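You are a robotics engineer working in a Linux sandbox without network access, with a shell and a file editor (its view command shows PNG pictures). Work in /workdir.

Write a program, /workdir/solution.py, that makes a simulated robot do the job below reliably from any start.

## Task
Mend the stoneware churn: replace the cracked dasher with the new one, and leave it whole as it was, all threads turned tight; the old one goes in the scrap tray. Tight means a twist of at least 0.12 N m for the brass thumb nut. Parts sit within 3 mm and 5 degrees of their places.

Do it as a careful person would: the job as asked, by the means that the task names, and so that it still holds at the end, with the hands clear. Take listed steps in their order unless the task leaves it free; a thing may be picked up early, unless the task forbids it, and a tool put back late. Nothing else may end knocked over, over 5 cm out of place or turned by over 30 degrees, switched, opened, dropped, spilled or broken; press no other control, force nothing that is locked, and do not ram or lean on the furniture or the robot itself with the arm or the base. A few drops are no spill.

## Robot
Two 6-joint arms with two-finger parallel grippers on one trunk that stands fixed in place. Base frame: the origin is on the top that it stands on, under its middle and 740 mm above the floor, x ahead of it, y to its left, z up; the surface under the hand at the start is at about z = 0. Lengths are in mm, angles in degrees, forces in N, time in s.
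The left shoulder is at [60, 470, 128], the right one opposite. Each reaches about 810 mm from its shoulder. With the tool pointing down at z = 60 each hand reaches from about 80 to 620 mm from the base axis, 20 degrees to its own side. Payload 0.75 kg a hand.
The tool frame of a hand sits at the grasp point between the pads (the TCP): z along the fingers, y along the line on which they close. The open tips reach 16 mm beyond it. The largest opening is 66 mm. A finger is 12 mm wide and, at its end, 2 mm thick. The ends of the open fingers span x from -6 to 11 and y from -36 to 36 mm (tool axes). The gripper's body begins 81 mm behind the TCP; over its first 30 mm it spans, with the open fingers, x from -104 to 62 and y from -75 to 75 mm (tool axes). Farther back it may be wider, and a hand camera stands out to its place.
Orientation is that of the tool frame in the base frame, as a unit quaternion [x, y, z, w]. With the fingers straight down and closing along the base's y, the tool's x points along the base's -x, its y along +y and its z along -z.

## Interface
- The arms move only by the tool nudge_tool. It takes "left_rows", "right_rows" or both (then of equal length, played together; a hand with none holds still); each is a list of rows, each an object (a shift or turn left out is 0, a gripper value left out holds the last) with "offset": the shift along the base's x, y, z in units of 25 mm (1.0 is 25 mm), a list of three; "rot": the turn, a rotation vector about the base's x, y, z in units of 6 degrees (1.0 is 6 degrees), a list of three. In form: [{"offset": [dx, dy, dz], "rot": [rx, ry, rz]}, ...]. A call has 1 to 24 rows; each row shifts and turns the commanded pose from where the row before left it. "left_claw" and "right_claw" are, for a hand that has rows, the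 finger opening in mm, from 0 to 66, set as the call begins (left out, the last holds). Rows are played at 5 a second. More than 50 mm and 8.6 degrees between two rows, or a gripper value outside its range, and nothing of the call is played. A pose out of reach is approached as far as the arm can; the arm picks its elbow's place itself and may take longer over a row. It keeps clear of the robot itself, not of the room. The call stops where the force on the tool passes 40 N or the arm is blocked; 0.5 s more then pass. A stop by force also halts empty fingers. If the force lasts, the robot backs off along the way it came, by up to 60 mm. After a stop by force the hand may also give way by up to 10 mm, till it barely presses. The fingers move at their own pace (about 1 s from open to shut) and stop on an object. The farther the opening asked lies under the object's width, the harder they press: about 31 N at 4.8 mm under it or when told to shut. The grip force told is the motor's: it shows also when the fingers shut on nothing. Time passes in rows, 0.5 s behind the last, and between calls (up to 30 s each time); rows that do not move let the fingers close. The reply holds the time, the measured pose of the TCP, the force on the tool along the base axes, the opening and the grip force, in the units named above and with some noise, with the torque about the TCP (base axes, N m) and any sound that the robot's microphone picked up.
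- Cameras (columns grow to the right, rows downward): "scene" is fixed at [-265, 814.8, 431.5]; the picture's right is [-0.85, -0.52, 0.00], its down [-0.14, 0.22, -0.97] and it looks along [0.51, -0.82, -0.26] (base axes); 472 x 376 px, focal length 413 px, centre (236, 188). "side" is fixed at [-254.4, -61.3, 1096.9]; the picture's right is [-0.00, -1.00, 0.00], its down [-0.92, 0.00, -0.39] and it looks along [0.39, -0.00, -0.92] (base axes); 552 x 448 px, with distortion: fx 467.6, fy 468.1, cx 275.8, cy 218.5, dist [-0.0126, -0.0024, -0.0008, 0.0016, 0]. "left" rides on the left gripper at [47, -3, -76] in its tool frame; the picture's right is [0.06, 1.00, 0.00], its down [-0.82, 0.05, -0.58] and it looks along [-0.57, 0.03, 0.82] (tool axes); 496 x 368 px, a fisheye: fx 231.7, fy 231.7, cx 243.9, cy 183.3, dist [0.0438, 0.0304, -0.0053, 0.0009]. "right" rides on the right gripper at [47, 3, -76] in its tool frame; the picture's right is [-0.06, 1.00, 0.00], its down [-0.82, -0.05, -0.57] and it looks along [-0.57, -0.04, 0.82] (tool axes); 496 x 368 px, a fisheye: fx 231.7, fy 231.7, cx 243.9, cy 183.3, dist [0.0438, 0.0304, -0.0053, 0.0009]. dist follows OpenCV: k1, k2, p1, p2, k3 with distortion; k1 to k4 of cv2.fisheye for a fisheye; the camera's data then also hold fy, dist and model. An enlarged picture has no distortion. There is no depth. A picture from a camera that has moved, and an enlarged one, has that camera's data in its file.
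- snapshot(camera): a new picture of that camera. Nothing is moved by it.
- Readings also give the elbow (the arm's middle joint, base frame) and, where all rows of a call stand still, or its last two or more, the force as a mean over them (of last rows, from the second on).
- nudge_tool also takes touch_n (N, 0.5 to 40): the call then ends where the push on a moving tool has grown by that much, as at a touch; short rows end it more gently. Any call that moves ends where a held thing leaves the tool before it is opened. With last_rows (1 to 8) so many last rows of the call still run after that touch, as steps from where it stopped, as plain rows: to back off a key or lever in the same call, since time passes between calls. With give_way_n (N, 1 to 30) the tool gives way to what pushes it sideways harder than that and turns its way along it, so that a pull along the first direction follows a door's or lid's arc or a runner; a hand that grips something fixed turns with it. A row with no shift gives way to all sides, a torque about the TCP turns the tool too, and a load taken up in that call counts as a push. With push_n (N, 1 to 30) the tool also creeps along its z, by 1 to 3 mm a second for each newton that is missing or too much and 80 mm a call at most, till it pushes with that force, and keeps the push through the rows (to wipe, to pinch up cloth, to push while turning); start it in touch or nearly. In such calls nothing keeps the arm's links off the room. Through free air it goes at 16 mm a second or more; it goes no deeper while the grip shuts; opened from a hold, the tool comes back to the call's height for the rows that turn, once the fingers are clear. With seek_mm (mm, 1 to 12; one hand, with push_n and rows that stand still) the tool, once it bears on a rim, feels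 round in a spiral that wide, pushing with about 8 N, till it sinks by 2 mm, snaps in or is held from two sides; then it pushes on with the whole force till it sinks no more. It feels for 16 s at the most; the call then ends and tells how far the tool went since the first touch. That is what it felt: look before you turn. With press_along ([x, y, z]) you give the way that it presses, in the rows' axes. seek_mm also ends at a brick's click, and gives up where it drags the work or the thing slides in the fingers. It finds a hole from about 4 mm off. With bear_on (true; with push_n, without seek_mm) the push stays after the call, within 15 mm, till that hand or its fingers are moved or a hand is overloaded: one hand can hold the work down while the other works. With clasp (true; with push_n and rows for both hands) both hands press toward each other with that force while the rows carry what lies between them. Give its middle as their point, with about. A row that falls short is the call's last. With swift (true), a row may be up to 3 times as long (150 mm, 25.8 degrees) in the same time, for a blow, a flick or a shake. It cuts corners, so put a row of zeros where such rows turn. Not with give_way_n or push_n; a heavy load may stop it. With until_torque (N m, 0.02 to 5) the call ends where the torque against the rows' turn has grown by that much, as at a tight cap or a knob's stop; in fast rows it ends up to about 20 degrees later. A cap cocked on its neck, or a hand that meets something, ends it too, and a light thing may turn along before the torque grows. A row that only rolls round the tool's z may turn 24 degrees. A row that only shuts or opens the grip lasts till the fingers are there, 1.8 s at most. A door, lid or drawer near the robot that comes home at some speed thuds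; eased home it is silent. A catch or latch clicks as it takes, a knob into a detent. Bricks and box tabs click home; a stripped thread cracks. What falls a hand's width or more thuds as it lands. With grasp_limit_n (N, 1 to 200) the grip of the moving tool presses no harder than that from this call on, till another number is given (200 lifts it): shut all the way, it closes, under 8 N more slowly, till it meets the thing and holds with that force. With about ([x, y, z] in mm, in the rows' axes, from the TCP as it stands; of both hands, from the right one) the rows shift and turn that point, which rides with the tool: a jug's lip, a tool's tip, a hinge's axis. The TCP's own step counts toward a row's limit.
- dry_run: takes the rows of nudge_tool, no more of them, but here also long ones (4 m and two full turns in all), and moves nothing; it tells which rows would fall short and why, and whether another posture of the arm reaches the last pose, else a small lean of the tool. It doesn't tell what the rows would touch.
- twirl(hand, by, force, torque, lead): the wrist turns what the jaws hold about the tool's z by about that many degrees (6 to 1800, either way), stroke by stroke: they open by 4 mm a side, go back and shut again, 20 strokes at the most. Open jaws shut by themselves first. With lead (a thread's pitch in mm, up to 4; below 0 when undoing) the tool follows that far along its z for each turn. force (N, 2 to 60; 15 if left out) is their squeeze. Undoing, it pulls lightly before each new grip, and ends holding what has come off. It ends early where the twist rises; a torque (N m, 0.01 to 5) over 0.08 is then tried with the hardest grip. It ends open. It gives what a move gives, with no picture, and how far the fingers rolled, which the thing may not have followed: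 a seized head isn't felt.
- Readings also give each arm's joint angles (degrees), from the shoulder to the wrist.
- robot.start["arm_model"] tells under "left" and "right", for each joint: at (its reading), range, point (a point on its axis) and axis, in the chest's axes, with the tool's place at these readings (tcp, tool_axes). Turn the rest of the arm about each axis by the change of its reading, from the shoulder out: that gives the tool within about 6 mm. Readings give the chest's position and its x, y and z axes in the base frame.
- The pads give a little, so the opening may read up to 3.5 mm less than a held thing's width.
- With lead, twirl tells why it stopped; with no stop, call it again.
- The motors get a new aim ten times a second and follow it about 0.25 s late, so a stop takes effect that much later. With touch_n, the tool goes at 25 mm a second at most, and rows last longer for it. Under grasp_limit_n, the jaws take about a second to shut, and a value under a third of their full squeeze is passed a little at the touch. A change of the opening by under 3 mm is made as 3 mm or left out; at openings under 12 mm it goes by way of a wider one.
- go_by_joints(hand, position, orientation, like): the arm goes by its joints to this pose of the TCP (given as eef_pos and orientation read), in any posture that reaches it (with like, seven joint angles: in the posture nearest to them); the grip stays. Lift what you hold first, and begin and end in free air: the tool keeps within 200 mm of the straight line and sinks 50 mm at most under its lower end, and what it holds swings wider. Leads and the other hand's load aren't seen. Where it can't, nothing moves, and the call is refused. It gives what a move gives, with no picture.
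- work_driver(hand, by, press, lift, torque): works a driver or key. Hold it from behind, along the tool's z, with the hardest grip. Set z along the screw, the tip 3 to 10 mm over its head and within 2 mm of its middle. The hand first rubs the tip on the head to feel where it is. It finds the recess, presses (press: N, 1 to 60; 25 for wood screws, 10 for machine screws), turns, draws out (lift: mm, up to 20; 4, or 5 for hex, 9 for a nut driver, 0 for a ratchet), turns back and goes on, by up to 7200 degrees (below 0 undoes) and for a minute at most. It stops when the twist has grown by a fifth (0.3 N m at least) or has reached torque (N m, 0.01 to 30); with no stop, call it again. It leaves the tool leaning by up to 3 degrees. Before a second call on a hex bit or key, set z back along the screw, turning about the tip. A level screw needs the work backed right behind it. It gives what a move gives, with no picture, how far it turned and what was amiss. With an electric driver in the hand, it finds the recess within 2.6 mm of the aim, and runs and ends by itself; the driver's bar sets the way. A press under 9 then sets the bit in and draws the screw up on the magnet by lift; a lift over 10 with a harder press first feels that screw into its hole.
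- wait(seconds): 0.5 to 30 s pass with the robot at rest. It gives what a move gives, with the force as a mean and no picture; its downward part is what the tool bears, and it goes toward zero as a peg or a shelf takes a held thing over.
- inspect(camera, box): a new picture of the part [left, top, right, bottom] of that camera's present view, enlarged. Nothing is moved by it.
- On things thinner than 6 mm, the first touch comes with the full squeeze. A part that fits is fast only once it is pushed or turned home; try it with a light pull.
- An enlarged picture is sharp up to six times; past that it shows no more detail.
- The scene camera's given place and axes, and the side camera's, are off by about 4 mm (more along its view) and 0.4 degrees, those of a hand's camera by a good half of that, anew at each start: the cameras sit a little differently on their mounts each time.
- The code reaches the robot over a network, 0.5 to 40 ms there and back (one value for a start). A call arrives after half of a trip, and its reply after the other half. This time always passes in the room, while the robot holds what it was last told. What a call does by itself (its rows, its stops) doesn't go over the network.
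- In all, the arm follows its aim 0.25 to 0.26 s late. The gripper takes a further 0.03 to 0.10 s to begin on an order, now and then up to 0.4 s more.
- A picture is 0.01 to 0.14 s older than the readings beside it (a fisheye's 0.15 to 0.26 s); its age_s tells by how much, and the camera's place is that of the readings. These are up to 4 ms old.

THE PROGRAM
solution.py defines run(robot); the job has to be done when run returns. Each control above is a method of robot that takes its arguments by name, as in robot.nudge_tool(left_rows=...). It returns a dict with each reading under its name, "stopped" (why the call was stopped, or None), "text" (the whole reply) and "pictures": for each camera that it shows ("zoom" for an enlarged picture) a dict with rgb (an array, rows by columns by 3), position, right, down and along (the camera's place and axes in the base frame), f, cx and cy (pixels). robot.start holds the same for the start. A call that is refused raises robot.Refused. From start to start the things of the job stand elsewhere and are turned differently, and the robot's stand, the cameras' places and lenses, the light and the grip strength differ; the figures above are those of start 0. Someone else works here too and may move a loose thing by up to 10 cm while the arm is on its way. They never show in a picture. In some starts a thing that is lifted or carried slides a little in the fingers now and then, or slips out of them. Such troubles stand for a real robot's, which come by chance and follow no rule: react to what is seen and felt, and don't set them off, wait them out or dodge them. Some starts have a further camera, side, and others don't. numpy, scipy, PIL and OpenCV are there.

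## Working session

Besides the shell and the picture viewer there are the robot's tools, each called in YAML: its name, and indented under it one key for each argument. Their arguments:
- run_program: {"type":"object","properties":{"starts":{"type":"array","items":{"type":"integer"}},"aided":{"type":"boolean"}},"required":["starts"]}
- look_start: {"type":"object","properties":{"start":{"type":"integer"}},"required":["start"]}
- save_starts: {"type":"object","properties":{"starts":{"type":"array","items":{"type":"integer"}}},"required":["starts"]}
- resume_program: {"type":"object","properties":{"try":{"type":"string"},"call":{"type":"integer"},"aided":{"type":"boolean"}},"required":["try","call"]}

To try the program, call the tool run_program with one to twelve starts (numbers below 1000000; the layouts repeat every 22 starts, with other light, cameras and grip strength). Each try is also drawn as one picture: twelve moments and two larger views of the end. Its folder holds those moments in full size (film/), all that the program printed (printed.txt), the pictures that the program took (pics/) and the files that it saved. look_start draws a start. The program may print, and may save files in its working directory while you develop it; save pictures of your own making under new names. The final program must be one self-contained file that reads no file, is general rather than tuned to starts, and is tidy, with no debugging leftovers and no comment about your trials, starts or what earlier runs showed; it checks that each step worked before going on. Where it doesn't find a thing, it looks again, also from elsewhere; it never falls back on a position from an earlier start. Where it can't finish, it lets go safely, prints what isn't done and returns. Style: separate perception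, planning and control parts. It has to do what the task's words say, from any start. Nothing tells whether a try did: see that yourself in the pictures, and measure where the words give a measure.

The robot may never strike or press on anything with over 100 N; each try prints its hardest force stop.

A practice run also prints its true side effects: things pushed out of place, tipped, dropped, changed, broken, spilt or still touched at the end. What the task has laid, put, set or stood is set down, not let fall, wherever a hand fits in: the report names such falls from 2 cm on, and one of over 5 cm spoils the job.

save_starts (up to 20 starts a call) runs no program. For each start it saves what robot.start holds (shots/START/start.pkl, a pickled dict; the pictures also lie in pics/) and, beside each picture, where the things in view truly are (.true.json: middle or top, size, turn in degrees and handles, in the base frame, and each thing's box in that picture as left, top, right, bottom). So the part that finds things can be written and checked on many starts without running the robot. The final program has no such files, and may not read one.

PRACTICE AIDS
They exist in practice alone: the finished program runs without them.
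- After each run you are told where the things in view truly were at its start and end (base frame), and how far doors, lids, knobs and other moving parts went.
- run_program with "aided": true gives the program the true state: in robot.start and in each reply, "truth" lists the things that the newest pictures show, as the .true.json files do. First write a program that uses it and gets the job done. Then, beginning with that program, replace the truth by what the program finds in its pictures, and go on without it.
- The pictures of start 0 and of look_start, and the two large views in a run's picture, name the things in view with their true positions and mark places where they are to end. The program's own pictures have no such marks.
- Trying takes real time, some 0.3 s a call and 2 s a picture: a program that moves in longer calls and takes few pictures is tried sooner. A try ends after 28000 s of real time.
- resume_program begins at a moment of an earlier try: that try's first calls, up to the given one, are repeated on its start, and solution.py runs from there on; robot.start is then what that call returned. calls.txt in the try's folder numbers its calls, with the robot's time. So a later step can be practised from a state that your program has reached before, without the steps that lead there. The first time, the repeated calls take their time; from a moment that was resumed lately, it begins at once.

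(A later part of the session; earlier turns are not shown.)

```bash
cd /workdir/dev; cat t_joint.py; cat t_fric.py | head -30; cat ../tools/l.py; cat replay.py; ls ../runs; ls
```

```text
import sys,pickle,numpy as np
from core import *
from t_fric import tape
np.set_printoptions(precision=2,suppress=True,linewidth=200)
def angles(link,T):
    P,A=link.joints(T);up,fo=P[2]-P[1],A[3];ac=A[1];out=np.cross(ac,UP)
    a=np.degrees(np.arctan2(up@out,up[2]));b=np.degrees(np.arctan2(fo@out,fo[2]))
    sa=lambda u,v,ax:np.degrees(np.arctan2(np.cross(u,v)@ax,u@v))
    return np.array([bearing(out),a,b-a,sa(ac,A[4],fo),sa(fo,A[5],A[4]),sa(A[4],T[:3,1],A[5])])
def rd(r,h):return frame(r[h+'_eef_pos'],Rotation.from_quat(r[h+'_orientation']).as_matrix())
def series(run):
    t=tape(run);L={h:Linkage(t[0][2],h) for h in HANDS};C={h:rd(t[0][2],h) for h in HANDS};Q={h:angles(L[h],C[h]) for h in HANDS};out=[]
    for h in HANDS:
        C[h]=hand_at(C[h][:3,3]+(-.5,0,4.5),yaw_of(C[h]))
    for n,(name,kw,r) in enumerate(t):
        if name!='nudge_tool':continue
        h='left' if 'left_rows' in kw else 'right'
        for row in kw[h+'_rows']:C[h]=frame(C[h][:3,3]+25*np.array(row.get('offset',(0,0,0))),turn(6*np.array(row.get('rot',(0,0,0))))@C[h][:3,:3])
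        T=rd(r,h)
        if r['stopped']:C[h]=T
        q=angles(L[h],T);e=wrap(angles(L[h],C[h])-q);P,A=L[h].joints(T);F=np.array(r[h+'_force'])
        out.append(dict(n=n,h=h,q=q,e=e,dq=wrap(q-Q[h]),T=T,C=C[h],F=F,M=np.array(r[h+'_wrist_torque']),P=P,A=A,ja=np.array(r[h+'_joint angles']),tw=np.array([a@np.cross((P[3]-p)/1000,F) for p,a in zip(P,A)])[:3],tt=np.array([a@np.cross((T[:3,3]-p)/1000,F) for p,a in zip(P,A)])[:3]));Q[h]=q
    return out
if __name__=='__main__':
    for s in series(sys.argv[1]):
        if int(sys.argv[2])<=s['n']<=int(sys.argv[3]):print(s['n'],s['h'][0],'dq',s['dq'][[0,1,2,4]],'e',s['e'],'tw',s['tw'],'dP',(s['C']-s['T'])[:3,3].round(1))
import sys,pickle,numpy as np
from core import *
np.set_printoptions(precision=2,suppress=True,linewidth=200)
def tape(run):
    out=[];f=open(f'/workdir/runs/{run}/tape.pkl','rb')
    while True:
        try:out.append(pickle.load(f))
        except EOFError:return out
def taus(link,r,h):
    T=frame(r[h+'_eef_pos'],Rotation.from_quat(r[h+'_orientation']).as_matrix());P,A=link.joints(T)
    F,M=np.array(r[h+'_force']),np.array(r[h+'_wrist_torque'])
    return np.array([a@(M+np.cross((T[:3,3]-p)/1000,F)) for p,a in zip(P,A)]),np.array([a@np.cross((T[:3,3]-p)/1000,UP) for p,a in zip(P,A)]),T
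if __name__=='__main__':
    t=tape(sys.argv[1]);L={h:Linkage(t[0][2],h) for h in HANDS}
    for n,(name,kw,r) in enumerate(t):
        if name=='nudge_tool' and int(sys.argv[2])<=n<=int(sys.argv[3]):
            h='left' if 'left_rows' in kw else 'right';tau,j,T=taus(L[h],r,h)
            print(n,h[0],T[:3,3].round(1),tau,j[1:3],np.array(r[h+'_joint angles'])[[0,1,3,5]],r[h+'_force'])
#!/usr/bin/env python
# l.py RUN from to [filter-regex] : compact log view
import sys,re,glob
run=glob.glob('/workdir/runs/'+sys.argv[1]+'*')[0];a=int(sys.argv[2]) if sys.argv[2:] else 0;b=int(sys.argv[3]) if sys.argv[3:] else 9999;f=sys.argv[4] if sys.argv[4:] else '.'
for l in open(run+'/log.txt'):
    m=re.match(r' *(\d+) ',l)
    if not m or not a<=int(m[1])<=b or not re.search(f,l):continue
    l=re.sub(r' +',' ',l.strip()).replace('[ ','[').replace(' ]',']').replace('-0. ','0 ').replace('. ',' ').replace('.]',']').replace(' True','').replace('.0,',',').replace('.0]',']')
    if not sys.argv[5:]:l=re.sub(r'TRUE.*','',l)
    print(l[:230])
# replay.py RUN [upto]: replays a tape offline with the present sources (only valid while the calls are the same); draws the fits into /tmp/rp
import sys,os,glob,shutil
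run=sys.argv[1];shutil.rmtree('/tmp/rp',ignore_errors=True);os.makedirs('/tmp/rp');os.chdir('/tmp/rp');os.environ['DRAW']='1'
src=open(f'/workdir/runs/{run}/solution.py' if os.environ.get('OLD') else '/workdir/solution.py').read();g={'__name__':'sol'}
import types;m=types.ModuleType('sol');sys.modules['sol']=m;g=m.__dict__
exec(compile(src,'solution.py','exec'),g)
g['TAPE']=g['Tape'](None,run,int(sys.argv[2]) if sys.argv[2:] else None)
try:g['_run'](g['TAPE'])
except g['TapeEnd']:print('end of tape')
003_start0
004_start0
005_start0
006_start0
006_start15
006_start9
007_start9
008_start9
009_start0
009_start9
010_start0
010_start9
011_start0
012_start0
012_start1
012_start10
012_start2
012_start3
012_start4
012_start5
012_start6
012_start7
012_start8
012_start9
013_start11
013_start12
013_start15
013_start16
013_start17
013_start18
013_start19
013_start20
013_start21
014_start4
015_start4
016_start0
016_start4
017_start0
017_start4
018_start4
__pycache__
ba.py
ba2.py
build.py
core.py
dbg.py
e2.py
err1.py
geo1.py
geo2.pkl
geo2.py
geo3.py
geo4.py
geo5.py
geo6.py
kin.pkl
kin.py
lay.py
lib0.py
replay.py
scenes
src
t_band.py
t_det.py
t_edge.py
t_f2.py
t_find.py
t_fric.py
t_joint.py
t_map.py
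t_off.py
t_ov.py
t_plan.py
t_stiff.py
t_stiff2.py
t_x5.py
tape.py
tape_lib.py
vis.py
x1.py
x2.py
x3.py
x4.py
x5.py
xlib.py
```

```bash
cd /workdir; python tools/l.py 017_start0 0 1000 | cut -c1-170 | head -230
```

```text
0 > survey
1  l travel <[331.3 446.6 322.7]|175 t0.8> F [1 -1 -7] Tz 0.04 op 66.0
3  r travel <[326.3 -447.3 329.2]|-175 t0.2> F [-8 -1 -6] Tz -0.01 op 66.0
5  l travel <[230.5 306.4 334.2]|137 t7.1> F [7 -6 7] Tz 0.01 op 66.0
6  l travel <[183.7 289.9 331.3]|125 t9.9> F [6 -6 6] Tz -0.04 op 66.0
8  l travel <[46.3 250.7 330.3]|88 t10.1> F [-1 -7 7] Tz 0.00 op 66.0
9  l travel <[2 257.8 330.2]|75 t10.4> F [0 0 -2] Tz -0.01 op 66.0
11  l travel <[173.5 121.2 329.2]|108 t1.5> F [-4 10 -10] Tz -0.03 op 66.0
12  l travel <[229.8 106.5 330.4]|115 t0.1> F [-6 12 -12] Tz 0.07 op 66.0
14  l travel <[347.7 403.3 330]|167 t0.7> F [10 -4 7] Tz -0.05 op 66.0
15  l travel <[328.8 448.5 330.1]|175 t0.2> F [9 -1 8] Tz -0.01 op 66.0
16  r travel <[234.6 -305.6 328.4]|-136 t8.0> F [6 5 6] Tz -0.02 op 66.0
17  r travel <[184.2 -289.6 330.3]|-125 t9.7> F [5 6 6] Tz 0.01 op 66.0
19  r travel <[48.2 -253.4 332]|-88 t10.1> F [0 -3 -6] Tz -0.05 op 66.0
20  r travel <[1.1 -260.5 331.7]|-75 t9.9> F [2 -4 -4] Tz 0.08 op 66.0
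22  r travel <[173.4 -117.3 329.2]|-108 t1.7> F [-3 -10 -9] Tz 0.00 op 66.0
23  r travel <[228.7 -105.8 328.6]|-115 t0.1> F [0 2 4] Tz 0.05 op 66.0
24 > search churn (<[160 240 0]|90 t0.0>,<[145 235 0]|60 t0.0>,<[155 240 0]|20 t0.0>,<[145 240 0]|120 t0.0>)
25  r travel <[346.9 -402.5 326.1]|-167 t0.9> F [9 3 7] Tz 0.03 op 66.0
26  r travel <[329 -449.2 331.7]|-175 t0.3> F [9 1 7] Tz 0.00 op 66.0
27  l travel <[192.8 283.1 314.9]|127 t0.3> F [5 -5 7] Tz -0.01 op 66.0
28  l travel <[147.3 267.6 310.3]|113 t0.2> F [3 -6 5] Tz 0.03 op 66.0
29 # observe churn m 0.88 s 1.00 <[141.3 239.1 -0]|-91 t0.0> d [0.1 -0.4 0 0 0 -0] 
29 # find churn m 0.88 s 1.00 <[141.3 239.1 -0]|-91 t0.0> 
29 < search (sight)
29 > search churn (<[141.3 239.1 -0]|-91 t0.0>) right
30  l travel <[306.5 397 325.4]|163 t0.6> F [-7 2 -8] Tz 0.01 op 66.0
31  l travel <[328.2 444.2 329.9]|175 t0.1> F [-7 1 -8] Tz -0.03 op 66.0
32  r travel <[155.2 -72.2 312.8]|-104 t22.7> F [-2 -8 -5] Tz 0.01 op 66.0
33  r travel <[110.5 -43.6 310.3]|-97 t24.9> F [-1 -10 -5] Tz -0.02 op 66.0
34 # observe churn m 0.88 s 1.00 <[142.4 240.9 -0]|-90 t0.0> d [0.1 0.3 0 0 0 0.3] 
34 # find churn m 0.88 s 1.00 <[142.4 240.9 -0]|-90 t0.0> d [-1.8 1.1 0 0 0 1.1] 
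34 < search (sight)
34 # colour leaflet <[455 45 0]|80 t0.0> 
34 # colour tray <[105 -235 0]|110 t0.0> 
34 > search tray (<[105 -235 0]|110 t0.0>,<[95 -240 0]|20 t0.0>,<[110 -240 0]|80 t0.0>)
35  r travel <[105.1 -193 311.2]|-98 t5.8> F [0 7 4] Tz 0.00 op 66.0
36  r travel <[100.4 -254 311.6]|-101 t1.0> F [0 6 5] Tz -0.02 op 66.0
37 # colour tray <[100 -230 0]|110 t0.0> 
37 < search (sight)
37 > search new dasher (<[200 0 0]|30 t0.0>,<[130 715 0]|50 t0.0>,<[-90 -15 0]|80 t0.0>,<[-100 110 0]|0 t0.0>)
38  r travel <[308.1 -394.9 328.3]|-162 t0.2> F [-6 -2 -8] Tz 0.01 op 66.0
39  r travel <[330.1 -448.1 330]|-175 t0.1> F [-7 0 -7] Tz 0.03 op 66.0
40  l travel <[231.4 95.9 310.2]|115 t3.0> F [-5 10 -9] Tz -0.03 op 66.0
41  l travel <[182.1 58.8 312.5]|106 t3.9> F [-3 14 -11] Tz -0.07 op 66.0
42 # observe new dasher m 0.83 s 1.00 <[194.8 -4.2 0]|29 t0.0> d [0.4 -0.7 0 0 0 -0.1] 
42 # find new dasher m 0.83 s 1.00 <[194.8 -4.2 0]|29 t0.0> 
42 < search (sight)
42 > get_to_know_churn
43  l travel <[156.3 190.6 238.3]|109 t0.6> F [2 -9 5] Tz -0.02 op 49.9
44  l travel <[143.1 240.5 216.9]|110 t0.1> F [3 -8 4] Tz -0.03 op 49.9
45 # observe churn m 0.84 s 0.91 <[144.1 239.7 0]|-90 t0.0> d [-0.4 -0.8 0 0 0 0.1] 
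45 # measure crank m 0.87 s 0.82 <[144.2 239.5 128.9]|-90 t2.6> d [0.2 0.1 -0.1 -0.3 2.5 0] off <[0.2 0.1 128.9]|-0 t2.6> 
45 # measure lid m 0.89 s 0.71 <[144.2 239.8 100.2]|-90 t0.1> d [-0.1 0.1 0.2 -0.1 -0.1 0] off <[-0.1 0.1 100.2]|0 t0.2> 
45 # measure nut m 0.86 s 1.00 <[144 239.7 142.1]|-90 t0.1> d [0 -0.1 0.1 0 0 -0] off <[0 -0.1 142.1]|0 t0.0> 
46  l travel <[145.6 241.6 209.3]|166 t1.1> F [2 -2 5] Tz 0.02 op 49.9
47  l travel <[143.4 240.3 206.2]|-180 t0.4> F [-1 1 3] Tz -0.07 op 49.9
48 # observe churn m 0.88 s 0.92 <[144.5 239.9 0]|-90 t0.0> d [-0.2 0.4 0 0 0 0] 
48 # measure crank m 0.84 s 0.75 <[144.6 239.8 129.1]|-90 t3.5> d [-0.1 0.1 0.2 -0.2 0.9 0.5] off <[0.1 0.2 129.1]|0 t3.5> 
48 # measure lid m 0.93 s 0.65 <[144.5 240.1 100]|-90 t0.2> d [-0.1 -0.1 -0.1 -0.1 -0.1 -0] off <[-0.2 0 100]|0 t0.3> 
48 # measure nut m 0.80 s 1.00 <[144.6 239.8 142.2]|-90 t0.1> d [0.1 0.2 0.2 -0.1 0 0] off <[0.1 0.1 142.2]|0 t0.0> 
49  l travel <[143.3 240.7 202.1]|54 t0.4> F [0 -1 1] Tz 0.00 op 49.9
50  l travel <[143.2 241.3 202.5]|40 t0.6> F [-2 3 -3] Tz 0.02 op 49.9
51 # observe churn m 0.89 s 0.81 <[144.5 239.8 -0]|-90 t0.0> d [0.1 0 0 0 0 -0.1] 
51 # measure crank m 0.91 s 0.54 <[144.5 239.7 129.3]|-90 t3.0> d [0 -0.1 0.2 0.1 -0.5 -0.2] off <[0.1 0.1 129.3]|0 t3.0> 
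51 # measure lid m 0.91 s 0.68 <[144.5 239.8 100.3]|-90 t0.2> d [0.2 0.1 0.2 0 0 -0] off <[0 0.1 100.3]|0 t0.2> 
51 # measure nut m 0.87 s 1.00 <[144.6 239.9 142.1]|-90 t0.0> d [-0.2 0 -0.2 0 0 0] off <[0 0.1 142.1]|0 t0.0> 
51 > undo_nut
51 > take_hold left nut <[144.6 239.9 163.6]|-40 t0.0>
52  l grip <[144.7 241 202.4]|40 t0.7> F [-2 1 0] Tz 0.02 op 40.0
52 > regard left churn <[144.6 239.9 218.6]|-40 t0.0>
53  l travel <[144.1 239.9 215.1]|-26 t0.9> F [-1 3 -5] Tz 0.01 op 40.0
54  l travel <[145.3 239.6 216.7]|-40 t0.5> F [-1 2 -5] Tz 0.00 op 40.0
55 # observe churn m 0.82 s 0.90 <[144.9 239.6 -0]|-90 t0.0> d [0.2 0.4 0 0 0 -0.1] 
55 < regard sight
56 # measure nut m 0.80 s 1.00 <[145.1 239.4 142.6]|-90 t0.0> d [0.2 0.1 0.6 0 0 0] off <[0.2 0.2 142.6]|0 t0.0> 
57  l s25.0 <[145.9 237.8 197]|-40 t0.5> [2 -4 5] gap 32.9 [-0.8 1.6] lag 5.3 push -0
58  l s19.7 <[143.9 239.6 180]|-40 t0.5> [1 -1 5] gap 15.9 [1.2 -0.2] lag 8.0 push -0
59  l s9.5 <[144.3 239.1 169.7]|-40 t0.3> [1 -1 5] gap 5.6 [0.8 0.3] lag 0.0 push -1
60  l s5.6 <[145.1 239.1 164.4]|-40 t0.5> [0 -1 5] gap 0.3 [0 0.3] lag 0.0 push -1
61  l grip <[145.6 239.2 163.5]|-40 t0.5> F [1 -3 10] Tz -0.10 op 25.5
62  l roll <[145.4 239.4 163.9]|-101 t0.5> F [0 0 6] Tz 0.02 op 25.2
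62 > regrip_nut left -150.00
63  l grip <[145.4 239.4 163.6]|-100 t0.5> F [-1 3 0] Tz -0.04 op 40.3
64  l roll <[146.7 240.1 163]|-39 t0.4> F [0 0 0] Tz 0.03 op 40.3
65 # observe churn m 0.74 s 0.83 <[145.3 239.5 -0]|-90 t0.1> d [0.1 0.4 0 0 0 0] 
65 # measure nut m 0.88 s 1.00 <[145.5 239.3 143]|-90 t0.1> d [-0.1 0.1 0.3 -0.1 0 0] off <[0.1 0.3 143]|0 t0.1> 
66  l regrip_nut <[145.3 241.1 163.2]|-40 t0.1> F [-1 5 -3] Tz -0.02 op 40.3
67  l regrip_nut <[145.4 239.8 164.2]|-40 t0.1> F [-3 7 -6] Tz 0.01 op 40.3
67 < regrip_nut 0.96
68  l grip <[145.2 239.6 164.4]|-40 t0.2> F [-1 7 -1] Tz -0.05 op 25.5
69  l roll <[145.6 239.7 165.1]|-100 t0.7> F [-1 9 -3] Tz -0.08 op 25.5
69 > regrip_nut left -150.00
70  l grip <[145.1 239.3 165.2]|-100 t0.5> F [-2 3 -1] Tz -0.05 op 40.3
71  l roll <[145.1 239.1 165.8]|-39 t0.5> F [-2 5 -4] Tz 0.05 op 40.3
72 # observe churn m 0.76 s 0.82 <[145.4 239.2 -0]|-90 t0.1> d [0.3 0.1 0 0 0 0] 
72 # measure nut m 0.65 s 1.00 <[145.5 239.2 143.6]|-90 t0.2> d [-0.1 -0.1 0.6 -0.1 0 0] off <[0 0.3 143.6]|0 t0.2> 
73  l regrip_nut <[145.8 238.2 165.8]|-40 t0.2> F [-2 0 1] Tz -0.03 op 40.3
74  l regrip_nut <[146.2 237.9 165.3]|-40 t0.0> F [2 -5 4] Tz 0.02 op 40.3
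75  l regrip_nut <[145.8 238.5 164]|-40 t0.3> F [3 -7 4] Tz 0.02 op 40.3
75 < regrip_nut 1.56
76  l grip <[145.7 239 163.6]|-40 t0.1> F [2 -8 3] Tz 0.00 op 25.2
77  l roll <[145.3 239.1 164.4]|-101 t0.4> F [2 -3 -7] Tz -0.03 op 25.2
77 > regrip_nut left -150.00
78  l grip <[145.3 239.1 164.4]|-100 t0.4> F [2 -4 0] Tz 0.00 op 40.3
79  l roll <[144.9 240.6 164.7]|-39 t0.1> F [0 0 -4] Tz 0.02 op 40.3
80 # observe churn m 0.73 s 0.81 <[145.2 239.4 -0]|-90 t0.1> d [-0.1 -0.1 0 0 0 0] 
80 # measure nut m 0.77 s 1.00 <[145.3 239.5 144.3]|-90 t0.2> d [-0.2 -0.1 0.8 0 -0.1 0] off <[-0.2 0.2 144.3]|0 t0.3> 
81  l regrip_nut <[145.1 240.4 165]|-40 t0.1> F [-2 3 -5] Tz -0.02 op 40.3
82  l regrip_nut <[145.4 239.5 166.1]|-40 t0.2> F [-2 6 -4] Tz 0.00 op 40.3
82 < regrip_nut 2.32
83  l grip <[145.3 239.2 166.3]|-40 t0.3> F [0 4 -1] Tz -0.03 op 25.2
84  l roll <[145.2 239.4 166.9]|-101 t0.5> F [-2 3 -11] Tz -0.03 op 25.2
84 > regrip_nut left -150.00
85  l grip <[144.8 239.2 167.2]|-100 t0.3> F [-1 1 -4] Tz -0.09 op 40.3
86  l roll <[145.8 239.5 168]|-39 t0.2> F [-2 5 -6] Tz 0.04 op 40.3
87 # observe churn m 0.75 s 0.84 <[145.2 239.1 -0]|-90 t0.1> d [0.2 0 0 0 0 -0] 
87 # measure nut m 0.65 s 1.00 <[145.1 239.3 145]|-90 t0.2> d [0 -0.1 0.7 0 0 -0] off <[-0.2 0.1 145]|0 t0.3> 
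88  l regrip_nut <[144.6 238.9 168.3]|-40 t0.2> F [-1 4 -2] Tz 0.01 op 40.3
88 < regrip_nut 3.00
89  l grip <[145 239.3 168.4]|-40 t0.2> F [0 5 -1] Tz 0.04 op 25.5
90  l roll <[145.5 239.4 168.7]|-101 t0.5> F [0 3 0] Tz -0.04 op 25.2
90 > regrip_nut left -150.00
91  l grip <[145.1 239.2 168.7]|-100 t0.4> F [-1 0 1] Tz -0.04 op 40.3
92  l roll <[144.7 239.4 169.2]|-39 t0.0> F [-1 4 -2] Tz 0.03 op 40.3
93 # observe churn m 0.77 s 0.83 <[144.9 239.3 -0]|-90 t0.1> d [-0.1 -0.3 0 0 0 0] 
93 # measure nut m 0.64 s 1.00 <[144.7 239.4 145.6]|-90 t0.3> d [0 -0.1 0.6 -0.1 0 0] off <[-0.2 0 145.6]|0 t0.3> 
94  l regrip_nut <[144.7 239.1 168.8]|-40 t0.2> F [0 5 0] Tz 0.02 op 40.3
94 < regrip_nut 3.56
95  l grip <[145.2 239.3 168.7]|-40 t0.2> F [-1 3 1] Tz 0.02 op 25.2
96  l roll <[145.2 239.3 169]|-101 t0.4> F [-1 4 4] Tz -0.05 op 25.2
96 > regrip_nut left -150.00
97  l grip <[144.9 239.2 169]|-100 t0.4> F [-1 3 1] Tz -0.02 op 40.3
98  l roll <[145.4 238.6 168.7]|-40 t0.4> F [-2 2 -2] Tz -0.02 op 40.3
99 # observe churn m 0.76 s 0.84 <[144.8 239.1 -0]|-90 t0.1> d [0.1 -0.1 0 0 0 0] 
99 # measure nut False m 0.58 s 1.00 <[144.6 239.3 145.6]|-90 t0.3> d [0 0 0 0 0 0] off <[-0.2 0 145.6]|0 t0.3> 
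99 # measure nut m 0.88 s 1.00 <[145.9 238.8 148.7]|-90 t0.3> d [0.4 1.3 3.1 0 0.1 0] off <[0.2 1.4 148.7]|-0 t0.4> 
100  l regrip_nut <[144.5 239.8 168.7]|-40 t0.2> F [-3 7 -5] Tz -0.02 op 40.3
101  l regrip_nut <[146.5 238.6 170.2]|-40 t0.1> F [-3 8 -5] Tz -0.01 op 40.3
101 < regrip_nut 6.70
102  l grip <[146.1 238.2 170.3]|-40 t0.2> F [-4 5 0] Tz 0.03 op 25.2
103  l roll <[145 238.2 171]|-100 t0.3> F [-2 2 -9] Tz -0.01 op 25.2
103 > regrip_nut left -150.00
104  l grip <[145.9 238.4 171.2]|-100 t0.4> F [-1 2 -4] Tz 0.04 op 40.3
105  l roll <[147.7 238.2 171.7]|-39 t0.1> F [-1 4 -2] Tz 0.06 op 40.3
106 # observe churn m 0.73 s 0.87 <[144.7 239.2 -0]|-90 t0.1> d [-0.1 -0.1 0 0 0 0] 
106 # measure nut m 0.84 s 1.00 <[145.7 238.9 148.9]|-90 t0.2> d [0 -0.1 0.2 0.1 0 -0] off <[0.3 1.2 148.9]|-0 t0.3> 
107  l regrip_nut <[146 237.6 172]|-40 t0.1> F [0 2 -2] Tz 0.06 op 40.3
108  l regrip_nut <[145.9 237.7 171.7]|-40 t0.1> F [1 -4 4] Tz 0.07 op 40.3
109  l regrip_nut <[145.6 238.8 169.5]|-40 t0.2> F [2 -5 4] Tz 0.08 op 40.3
109 < regrip_nut 6.89
110  l grip <[145.3 238.8 168.5]|-40 t0.2> F [3 -6 6] Tz 0.04 op 25.2
111  l roll <[144.7 239.3 168.9]|-101 t0.4> F [0 -4 -3] Tz -0.02 op 25.2
111 > regrip_nut left -150.00
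112  l grip <[145 239.4 169]|-100 t0.4> F [1 -2 -1] Tz -0.01 op 40.3
113  l roll <[145.4 239.7 169.1]|-39 t0.1> F [2 -4 0] Tz 0.03 op 40.3
114 # observe churn m 0.69 s 0.85 <[144.9 239.2 -0]|-90 t0.1> d [0 0.2 0 0 0 -0] 
114 # measure nut m 0.84 s 1.00 <[145.8 239.1 149.2]|-90 t0.1> d [-0.2 -0.2 0.3 0.1 -0.2 0] off <[0.1 1 149.2]|0 t0.2> 
115  l regrip_nut <[144.8 241.1 169.1]|-40 t0.4> F [-1 4 -5] Tz -0.01 op 40.3
116  l regrip_nut <[145.9 239.6 171.7]|-40 t0.0> F [-2 6 -5] Tz 0.02 op 40.3
116 < regrip_nut 7.19
116 > let_go left nut
117  l grip <[146.3 239.5 172]|-40 t0.1> F [-2 4 -4] Tz -0.01 op 40.3
118  l let_go <[146.4 236.1 226.7]|-40 t0.7> F [-1 -1 -5] Tz 0.00 op 40.3
118 > bring nut table
118 > plan nut table
118 < plan (left,<[145.8 239.1 170.7]|110 t0.0>,(<[300 250 0]|-42 t0.0>,None))
118 > pick left nut <[145.8 239.1 170.7]|110 t0.0>
118 > take_hold left nut <[145.8 239.1 170.7]|110 t0.0>
118 > regard left churn <[145.8 239.1 225.7]|110 t0.0>
119  l travel <[145.9 240.6 231.8]|97 t2.2> F [-2 6 -6] Tz -0.07 op 40.3
120  l travel <[146.6 235.8 225.2]|110 t0.6> F [3 -8 4] Tz 0.01 op 40.3
121 # observe churn m 0.82 s 0.91 <[145.1 239.2 -0]|-90 t0.1> d [0 0.2 0 0 0 -0.1] 
121 < regard sight
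122 # measure nut m 0.79 s 1.00 <[145.2 239.5 148.5]|-90 t0.3> d [-0.5 -0.8 -0.7 0.4 -0.1 -0] off <[-0.4 0.3 148.5]|0 t0.3> 
123  l s25.0 <[145.4 240.3 201.1]|111 t0.8> [2 -9 4] gap 31.1 [-0.4 -0.7] lag 0.0 push -2
124  l s18.7 <[145.4 239.9 185.6]|111 t0.2> [1 -4 4] gap 15.6 [-0.4 -0.3] lag 3.2 push -1
125  l s9.4 <[145.2 239.2 178.5]|110 t0.5> [0 -1 5] gap 8.4 [-0.1 0.4] lag 5.3 push -1
126  l s6.0 <[145 239.7 172.5]|110 t0.5> [-1 -1 5] gap 2.4 [0 -0.1] lag 0.0 push -0
127  l s2.5 <[145.1 239.9 169.9]|110 t0.5> [0 0 5] gap -0.1 [0 -0.3] lag 0.0 push -0
128  l grip <[145.1 240 169.7]|110 t0.5> F [1 1 10] Tz 0.02 op 25.2
129  l s7.0 <[144.8 240.5 171.3]|110 t0.3> [2 2 -7] gap 16.9 [0.2 -0.5] lag 5.4 push -2
130  l s7.0 <[143.7 241.9 175.6]|110 t0.6> [-2 3 -6] gap 12.6 [1.4 -2] lag 8.2 push -3
131  l s19.6 <[145.4 238.9 192.3]|110 t0.4> [-1 0 -6] gap 15.9 [-0.3 1.1] lag 11.0 push -3
132  l pick <[145.3 238.8 192.8]|110 t0.4> F [0 0 -7] Tz -0.05 op 25.2
133 # measure nut m 0.90 s 0.70 <[145.5 238.3 171.6]|-90 t0.9> d [0.3 0.2 0 -0.3 0.4 0] off <[-0.7 0.1 21.2]|-159 t0.8> 
133 > set_down left nut <[300 250 0]|-42 t0.0> None
134  l travel <[300.5 248.9 129.9]|173 t2.2> F [1 -1 5] Tz 0.07 op 25.2
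135  l travel <[298.3 251 69.3]|173 t0.8> F [1 -1 5] Tz -0.03 op 25.2
136 # measure nut m 0.91 s 0.70 <[299.1 250.8 48.1]|-28 t0.2> d [0 0 0 -0.2 0.1 0] off <[-0.6 0.1 21.2]|-159 t0.9> 
137  l s25.0 <[299.2 250.1 44.8]|173 t1.2> [2 -1 3] gap 23.6 [-0.1 0] lag 0.0 push -3
138  l s14.2 <[298.6 250.3 30.5]|173 t1.0> [2 -1 4] gap 9.3 [0.5 -0.1] lag 0.0 push -1
139  l s6.0 <[299.1 249.6 25]|173 t1.3> [2 -3 4] gap 3.8 [0 0.6] lag 0.0 push -2
140  l s3.5 <[298.4 250.1 22.1]|173 t1.2> [1 -2 6] gap 5.9 [0.6 0] lag 0.6 push 0
141  l s3.5 <[298.6 249.9 21.9]|173 t1.2> [-4 2 18] gap 5.7 [0.4 0.2] lag 3.9 push 12
141 > let_go left nut 4
142  l grip <[298.4 250.3 18.9]|173 t1.0> F [2 -3 2] Tz 0.02 op 40.3
143  l let_go <[294.9 253.5 68.4]|173 t0.9> F [-2 0 -8] Tz -0.04 op 40.3
144 # observe nut m 0.78 s 1.00 <[299.8 249.5 0]|-28 t0.0> d [0.2 0 0 0 0 -0] 
144 > bring crank table
144 > plan crank table
144 < plan (left,<[145 238.1 149.2]|90 t0.0>,(<[340 590 0]|23 t0.0>,None))
144 > pick left crank <[145 238.1 149.2]|90 t0.0>
144 > take_hold left crank <[145 238.1 149.2]|90 t0.0>
145  l grip <[295 253.6 68.9]|173 t0.9> F [0 -1 -6] Tz 0.00 op 50.2
145 > regard left churn <[145 238.1 204.2]|90 t0.0>
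146  l travel <[171.9 228 210.5]|103 t1.5> F [3 -8 3] Tz -0.01 op 50.2
147  l travel <[143.8 238.7 206]|89 t0.4> F [3 -8 2] Tz 0.06 op 50.2
148 # observe churn m 0.83 s 0.89 <[145 239.2 -0]|-90 t0.1> d [0.1 0 0 0 0 0] 
148 < regard sight
149 # measure crank m 0.91 s 1.00 <[144.8 239.2 129.9]|-90 t5.9> d [-0.1 -0.1 0.6 1 2.8 0.4] off <[0 0 129.9]|1 t5.8> 
150  l s25.0 <[142.6 238.4 185.4]|90 t0.9> [2 -5 5] gap 35.6 [2 -1.3] lag 4.5 push -0
151  l s21.4 <[143.9 237.3 166.4]|90 t1.6> [1 0 5] gap 16.6 [0.6 -0.1] lag 6.8 push -1
152  l s9.9 <[145.1 237 156.1]|90 t0.5> [0 -1 5] gap 6.3 [-0.5 0.1] lag 0.0 push -1
153  l s6.0 <[145.1 237.6 150.2]|90 t0.3> [-1 -2 5] gap 0.5 [-0.5 -0.5] lag 0.0 push -1
154  l grip <[145.3 238 149.3]|90 t0.3> F [-1 0 7] Tz 0.04 op 33.5
155  l s7.0 <[144.8 239.2 150.9]|90 t0.1> [-2 3 -6] gap 23.6 [0.4 -1.2] lag 5.5 push -3
156  l s7.0 <[145 239 154.9]|90 t0.4> [0 2 -6] gap 19.6 [0.3 -1] lag 8.5 push -3
157  l s22.0 <[145.9 237.6 173.9]|90 t0.9> [0 0 -7] gap 20.6 [-0.7 0.4] lag 11.5 push -2
158  l s12.3 <[145.8 237.3 187.4]|90 t0.6> [0 -1 -6] gap 7.0 [-0.6 0.7] lag 0.0 push -3
159  l pick <[145.9 237.1 187.9]|90 t0.5> F [0 -2 -6] Tz 0.02 op 33.5
160 # measure crank m 0.85 s 0.83 <[145.9 238.8 168.6]|-90 t6.4> d [-0.3 0.7 0 0 -0.1 0.1] off <[1.5 0.2 19.4]|-180 t5.9> 
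160 > set_down left crank <[340 590 0]|23 t0.0> None
161  l travel <[338.7 588.4 138.9]|-157 t7.6> F [1 0 4] Tz -0.02 op 33.5
162  l travel <[340.2 590.4 69.2]|-157 t6.1> F [2 0 4] Tz -0.03 op 33.5
163 # measure crank m 0.92 s 0.83 <[340.8 590.5 49.7]|23 t0.2> d [0 0 -0.1 0 0.2 -0] off <[1.5 0.2 19.5]|-180 t6.1> 
164  l s25.0 <[339.9 590.4 43.8]|-157 t5.9> [2 0 4] gap 24.3 [-0.4 -0.7] lag 0.0 push -2
165  l s14.6 <[339.3 588.8 28.5]|-157 t5.8> [2 -1 4] gap 9.0 [0.2 1] lag 0.0 push -2
166  l s3.5 <[339.1 589.3 24.4]|-157 t5.6> [1 0 3] gap 9.9 [0.3 0.5] lag 0.0 push -2
167  l s3.5 <[339.4 591.1 20.9]|-156 t5.8> [1 1 9] gap 6.4 [0 -1.3] lag 0.0 push 3
```

```bash
cd /workdir/dev; cat x5.py t_x5.py; cat ../runs/018_start4/printed.txt | head -60; cat t_band.py
```

```text
import pickle
def run(robot):
    link=Linkage(robot.start,'right');rec=[]
    C=hand_at((540,-470,215),180)
    def note(tag,r):
        rec.append((tag,C.copy(),{k:v for k,v in r.items() if k not in('pictures','text')}));pickle.dump(rec,open('rec.pkl','wb'))
    note('go',robot.go_by_joints(hand='right',position=C[:3,3].tolist(),orientation=Rotation.from_matrix(C[:3,:3]).as_quat().tolist()))
    def to(tag,D,n=1,**k):
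        nonlocal C
        rows=[{'offset':((D[:3,3]-C[:3,3])/25/n).tolist(),'rot':(turn_of(D[:3,:3]@C[:3,:3].T)/6/n).tolist()}]*n
        C=D;note(tag,robot.nudge_tool(right_rows=rows,**k))
    def roll(tag,a,n):
        nonlocal C
        rows=[{'rot':(C[:3,2]*a/n/6).tolist()}]*n
        C=C@upright(yaw=a);note(tag,robot.nudge_tool(right_rows=rows))
    def joint(j,a):
        o=np.zeros(6);o[j]=a;to('j%d'%j,link.bent(C,o))
    roll('roll',-150,7)
    to('down',raised(C,-25));to('down',raised(C,-17));to('down',raised(C,-6))
    note('wait',robot.wait(seconds=3))
    for k in range(2):
        for i in range(3):roll('roll',100*(-1)**k,5)
    roll('roll',300,14);roll('roll',-300,14)
    roll('roll',150,7)
    for j,s in((1,0.45),(2,0.35),(4,0.3),(0,0.15)):
        for sign,n in((1,6),(-1,8),(1,4)):
            for i in range(n):joint(j,sign*s)
import sys,pickle
from t_joint import *
rec=pickle.load(open(sys.argv[1]+'/rec.pkl','rb'));link=Linkage(tape('017_start4')[0][2],'right')
for tag,C,r in rec:
    T=rd(r,'right');ja=np.array(r['right_joint angles'])[[0,1,3,4,5,6]];c=angles(link,C);q=angles(link,T);P,A=link.joints(T);F=np.array(r['right_force']);M=np.array(r['right_wrist_torque'])
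    if tag=='go':off=ja-q*[1,1,1,1,1,1];print(ja,q)
    e=wrap(c-q)
    print(tag,'q',ja[:5],'e',e[:5].round(1),'F',F.round(0),'M',M[:2].round(1),'P',(T[:3,3]-[540,-470,165]).round(1))
import sys,glob,os
from t_joint import *
from t_fric import tape
def last_dir(run):
    t=tape(run);return t
for run in sys.argv[1:]:
    S=series(run);t=tape(run)
    for h in HANDS:
        ss=[s for s in S if s['h']==h];link=Linkage(t[0][2],h);res=[]
        if len(ss)<12:continue
        for j in range(6):
            X=[];Y=[]
            for s in ss:
                rows=[r for r in t[s['n']][1][h+'_rows'] if r]
                if not rows or abs(s['dq'][j])<0.5 or s['F'][2]>9:continue
                r=rows[-1];B=frame(s['C'][:3,3]-25*np.array(r.get('offset',(0,0,0))),turn(-6*np.array(r.get('rot',(0,0,0))))@s['C'][:3,:3])
                d=wrap(angles(link,s['C'])-angles(link,B))[j]
                if np.sign(d)!=np.sign(s['dq'][j]) or abs(d)<0.3 or (len(rows)>2 and abs(d)<0.5):continue
                P=s['P'];rw=norm((P[3]-P[1])[:2])/300;re=np.sin(np.radians(s['q'][1]))
                X.append([np.sign(d),1]+([rw,re] if j in(1,2,4) else []));Y.append(s['e'][j])
            X=np.array(X);Y=np.array(Y)
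            if len(X)<8:res.append('-');continue
            w=np.ones(len(Y))
            for _ in range(8):
                c=np.linalg.lstsq(X*w[:,None],Y*w,rcond=None)[0];r=Y-X@c;w=1/np.sqrt(1+(r/0.2)**2)
            res.append('%s±%.2f(%d)'%(c.round(2),np.median(abs(r))*1.5,len(Y)))
        print(run,h,*res)
```

```bash
cd /workdir/dev; export OMP_NUM_THREADS=1; python t_joint.py 017_start4 50 110 | cut -c1-200
```

```text
51 l dq [-24.67  -3.3    2.43  -5.21] e [-0.03 -0.69 -1.14  0.19  0.98 -0.01] tw [-0.17  0.95 -1.56] dP [-1.8 -2.9  8.3]
53 l dq [-59.39   5.83  -8.72   0.02] e [-0.07  0.52 -1.76  0.01  1.    0.22] tw [ 0.01 -0.67  1.45] dP [ 1.6 -0.1  6.3]
54 l dq [-11.28   2.86  -2.96   0.23] e [ 0.17  0.01 -1.27 -0.19  1.06  0.46] tw [ 0.12 -0.39  1.8 ] dP [-1.4  0.3  6.2]
55 r dq [109.84  -4.82   8.45   1.69] e [ 0.56 -1.27 -0.4  -0.1   0.83  0.08] tw [-0.04  2.5  -0.56] dP [ 0.7 -6.5  7.4]
56 r dq [14.36 -2.37  2.17 -0.  ] e [-0.07 -1.05 -0.54 -0.16  0.9  -0.26] tw [-0.3   2.01 -0.66] dP [ 4.  -3.7  7. ]
58 r dq [-53.83  40.88 -40.58  -5.84] e [-0.15  0.19 -0.33 -0.2   0.19 -0.21] tw [ 0.16 -2.08 -1.37] dP [ 2.  -0.   0.1]
59 r dq [ 0.03  3.44  5.94 -8.8 ] e [ 0.24  0.63 -1.78 -0.31  1.4   0.24] tw [-0.14 -1.92 -1.4 ] dP [-0.5  1.4  4. ]
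61 r dq [ 0.28  0.65 -0.09  0.25] e [ 0.24 -0.19 -0.69 -0.3   0.13 -0.2 ] tw [ 0.07 -1.38  0.4 ] dP [-0.6  1.6  5.3]
62 r dq [ 0.04 -0.06  0.47 -0.91] e [ 0.16 -0.64 -0.42 -0.2   0.13 -0.31] tw [-0.28 -0.58 -1.16] dP [-0.6  0.1  7.7]
64 r dq [ 0.41  0.1  -0.65  1.4 ] e [-0.05  0.27 -1.86  0.27  1.36  0.31] tw [ 0.1  -0.92  0.26] dP [-0.3  1.2  7.5]
65 r dq [-0.16 -0.02  0.23 -0.58] e [-0.25 -0.33 -1.09  0.46  0.57  0.18] tw [ 0.01 -0.6  -1.05] dP [0.7 0.6 8.5]
67 r dq [-0.01  0.07  0.49 -0.55] e [-0.24 -0.4  -1.57  0.46  1.13 -0.05] tw [-0.24 -0.23 -1.23] dP [ 0.5  0.1 11.6]
68 r dq [-0.04  0.02 -3.71  3.55] e [-0.04 -0.39 -0.75  0.22  0.11  0.03] tw [-0.24 -0.92  1.23] dP [-0.2  1.   7.2]
69 r dq [-0.    0.1   0.19 -0.5 ] e [-0.17 -0.72 -0.28  0.42 -0.17 -0.01] tw [-0.16 -0.68  0.27] dP [0.  0.2 7.6]
72 r dq [ 0.02  0.09  4.73 -4.31] e [-0.19 -1.5   0.87  0.4  -0.9  -0.11] tw [-0.44 -0.18 -1.09] dP [-0.1 -1.5  8.1]
73 r dq [-0.03 -0.06  4.49 -3.71] e [-0.26 -1.94  0.46  0.51 -0.78 -0.35] tw [-0.17  1.26 -0.98] dP [ 0.2 -0.7 13.9]
74 r dq [-0.05 -0.01  2.03 -2.47] e [-0.3  -2.28  0.1   0.49 -0.33 -0.65] tw [ 0.07  1.54 -1.1 ] dP [ 0.6 -1.  18.8]
75 r dq [-0.08 -0.08  0.19 -0.26] e [-0.22 -2.2  -0.1   0.42 -0.07 -0.56] tw [ 0.15  0.6  -0.22] dP [ 0.1 -1.  19.1]
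76 r dq [-0.26 -0.45  0.51  0.32] e [ 0.04 -1.75 -0.76 -0.22 -0.24 -0.93] tw [0.47 3.12 3.36] dP [ 1.   2.2 18.9]
77 r dq [-0.   -0.1   0.09 -0.15] e [ 0.04 -1.65 -0.85 -0.21 -0.09 -0.42] tw [-0.24  1.3   1.14] dP [ 0.9  2.1 18.5]
78 r dq [ 0.1  -0.06 -0.23  0.06] e [-0.05 -1.59 -0.62  0.4  -0.14  0.01] tw [-0.29  1.12  1.09] dP [-0.5  1.8 16.8]
80 r dq [ 0.12 -0.    0.11 -0.4 ] e [-0.02 -2.59  0.35  0.37 -0.7  -0.12] tw [-0.22  2.32 -1.02] dP [-1.3 -0.5 20. ]
81 r dq [ 0.05 -0.87  1.12 -0.61] e [-0.04 -2.7   0.16  0.38 -0.62 -0.33] tw [-0.16  2.79 -0.97] dP [-1.1 -0.4 21.8]
82 r dq [-0.03 -0.07  0.05 -0.14] e [-0.01 -2.63  0.11  0.32 -0.49 -0.29] tw [-0.06  3.46 -0.42] dP [-1.2 -0.6 21.5]
83 r dq [-0.1  -0.6   0.68  0.15] e [ 0.09 -2.03 -0.73 -0.03 -0.48 -0.73] tw [-0.62  2.25  2.99] dP [ 0.   2.7 21.1]
84 r dq [ 0.04  0.01 -0.56  0.04] e [ 0.05 -2.05 -0.17 -0.14 -0.52 -0.14] tw [0.37 1.45 1.56] dP [ 0.2  0.6 18.2]
85 r dq [ 0.2  -0.15  0.2  -0.25] e [-0.15 -1.9  -0.37  0.37 -0.27 -0.02] tw [-0.04  1.55  0.02] dP [ 0.1  0.6 18. ]
87 r dq [-0.02  0.03 -0.09  0.21] e [-0.17 -1.85  0.    0.46 -0.35 -0.18] tw [-0.27  1.43  0.96] dP [-0.2 -0.3 15.5]
88 r dq [ 0.03 -0.02  0.05  0.13] e [-0.25 -1.78  0.32  0.66 -0.56 -0.5 ] tw [0.5  1.07 0.59] dP [-0.4 -0.6 13.2]
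89 r dq [-0.12 -0.06  0.1  -0.17] e [-0.13 -1.71  0.22  0.33 -0.39 -0.43] tw [-0.29  1.77  0.11] dP [-0.3 -0.8 13.2]
90 r dq [-0.39 -0.35  0.3   0.01] e [ 0.26 -1.36 -0.24  0.1  -0.24 -0.99] tw [-0.95  0.36  2.16] dP [-2.3  1.2 12.7]
91 r dq [ 0.17 -0.05 -0.02  0.16] e [ 0.09 -1.31 -0.22  0.16 -0.4  -0.39] tw [-0.33 -0.03  1.19] dP [-1.   1.4 12.2]
92 r dq [ 0.19 -0.01  0.14 -0.03] e [-0.1  -1.3  -0.36  0.38 -0.37 -0.19] tw [0.43 0.36 1.27] dP [-0.1  1.6 12.9]
94 r dq [-0.03  0.08 -0.07 -0.15] e [-0.18 -1.21 -0.01  0.17 -0.46 -0.02] tw [-0.02  0.76 -0.98] dP [ 1.1  0.4 10.3]
95 r dq [-0.08 -0.13  0.58 -0.26] e [-0.19 -0.98 -0.27  0.15 -0.29 -0.05] tw [-0.01 -0.22 -1.36] dP [1.3 1.  9.6]
96 r dq [-0.01 -0.   -0.01 -0.  ] e [-0.18 -0.98 -0.25  0.42 -0.29 -0.48] tw [ 0.36 -0.7  -2.07] dP [0.3 1.2 9.5]
97 r dq [-0.26 -0.07  0.05  0.03] e [ 0.08 -0.92 -0.44 -0.35 -0.17 -0.87] tw [0.5  0.32 0.38] dP [ 0.9  1.4 10.1]
98 r dq [-0.01  0.03 -0.11  0.26] e [ 0.09 -0.94 -0.34 -0.23 -0.43 -0.25] tw [ 0.47 -0.03  1.21] dP [0.5 2.  9.8]
99 r dq [ 0.21  0.    0.12 -0.28] e [-0.12 -0.95 -0.46  0.51 -0.15 -0.33] tw [-0.29 -0.11  0.01] dP [-0.4  1.7 10.4]
101 r dq [-0.    0.02 -0.3   0.51] e [-0.14 -0.72 -0.53  0.49 -0.44 -0.24] tw [-0.46 -0.19  1.62] dP [0.3 3.  9. ]
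102 r dq [ 0.   -0.   -0.02  0.02] e [-0.17 -0.5  -0.58  0.48 -0.76 -0.49] tw [-0.18 -1.21  0.22] dP [0.9 4.3 7.5]
103 r dq [ 0.02 -0.01 -0.14 -0.1 ] e [-0.23 -0.26 -0.49  0.46 -0.97 -0.77] tw [ 0.58 -1.22  1.05] dP [1.6 4.8 5.1]
104 r dq [-0.03  0.1  -0.11 -0.09] e [-0.2  -0.36 -0.38  0.5  -0.87 -0.74] tw [-0.79 -2.86  0.23] dP [1.  4.1 5.3]
105 r dq [-0.36 -0.02 -0.06  0.07] e [ 0.17 -0.35 -0.47 -0.31 -0.79 -0.46] tw [ 0.04 -1.7   1.71] dP [0.8 4.2 5.6]
106 r dq [-0.    0.07 -0.37  0.16] e [ 0.17 -0.42 -0.09 -0.14 -0.95 -0.  ] tw [-0.45 -1.3   0.57] dP [-0.   3.5  4.2]
107 r dq [ 0.28  0.06  0.15 -0.46] e [-0.12 -0.48 -0.24  0.4  -0.49  0.05] tw [ 0.02 -0.96  0.36] dP [0.2 2.3 5.4]
109 r dq [ 0.06 -0.01  0.09 -0.03] e [-0.1  -0.47  0.07  0.43 -0.26 -0.25] tw [-0.59 -0.6  -0.16] dP [-0.6  0.5  3.6]
110 r dq [0.16 0.02 0.31 0.33] e [-0.24 -0.47  0.07  0.59 -0.36 -0.72] tw [-0.02 -1.05 -1.13] dP [0.1 0.7 3.6]
```

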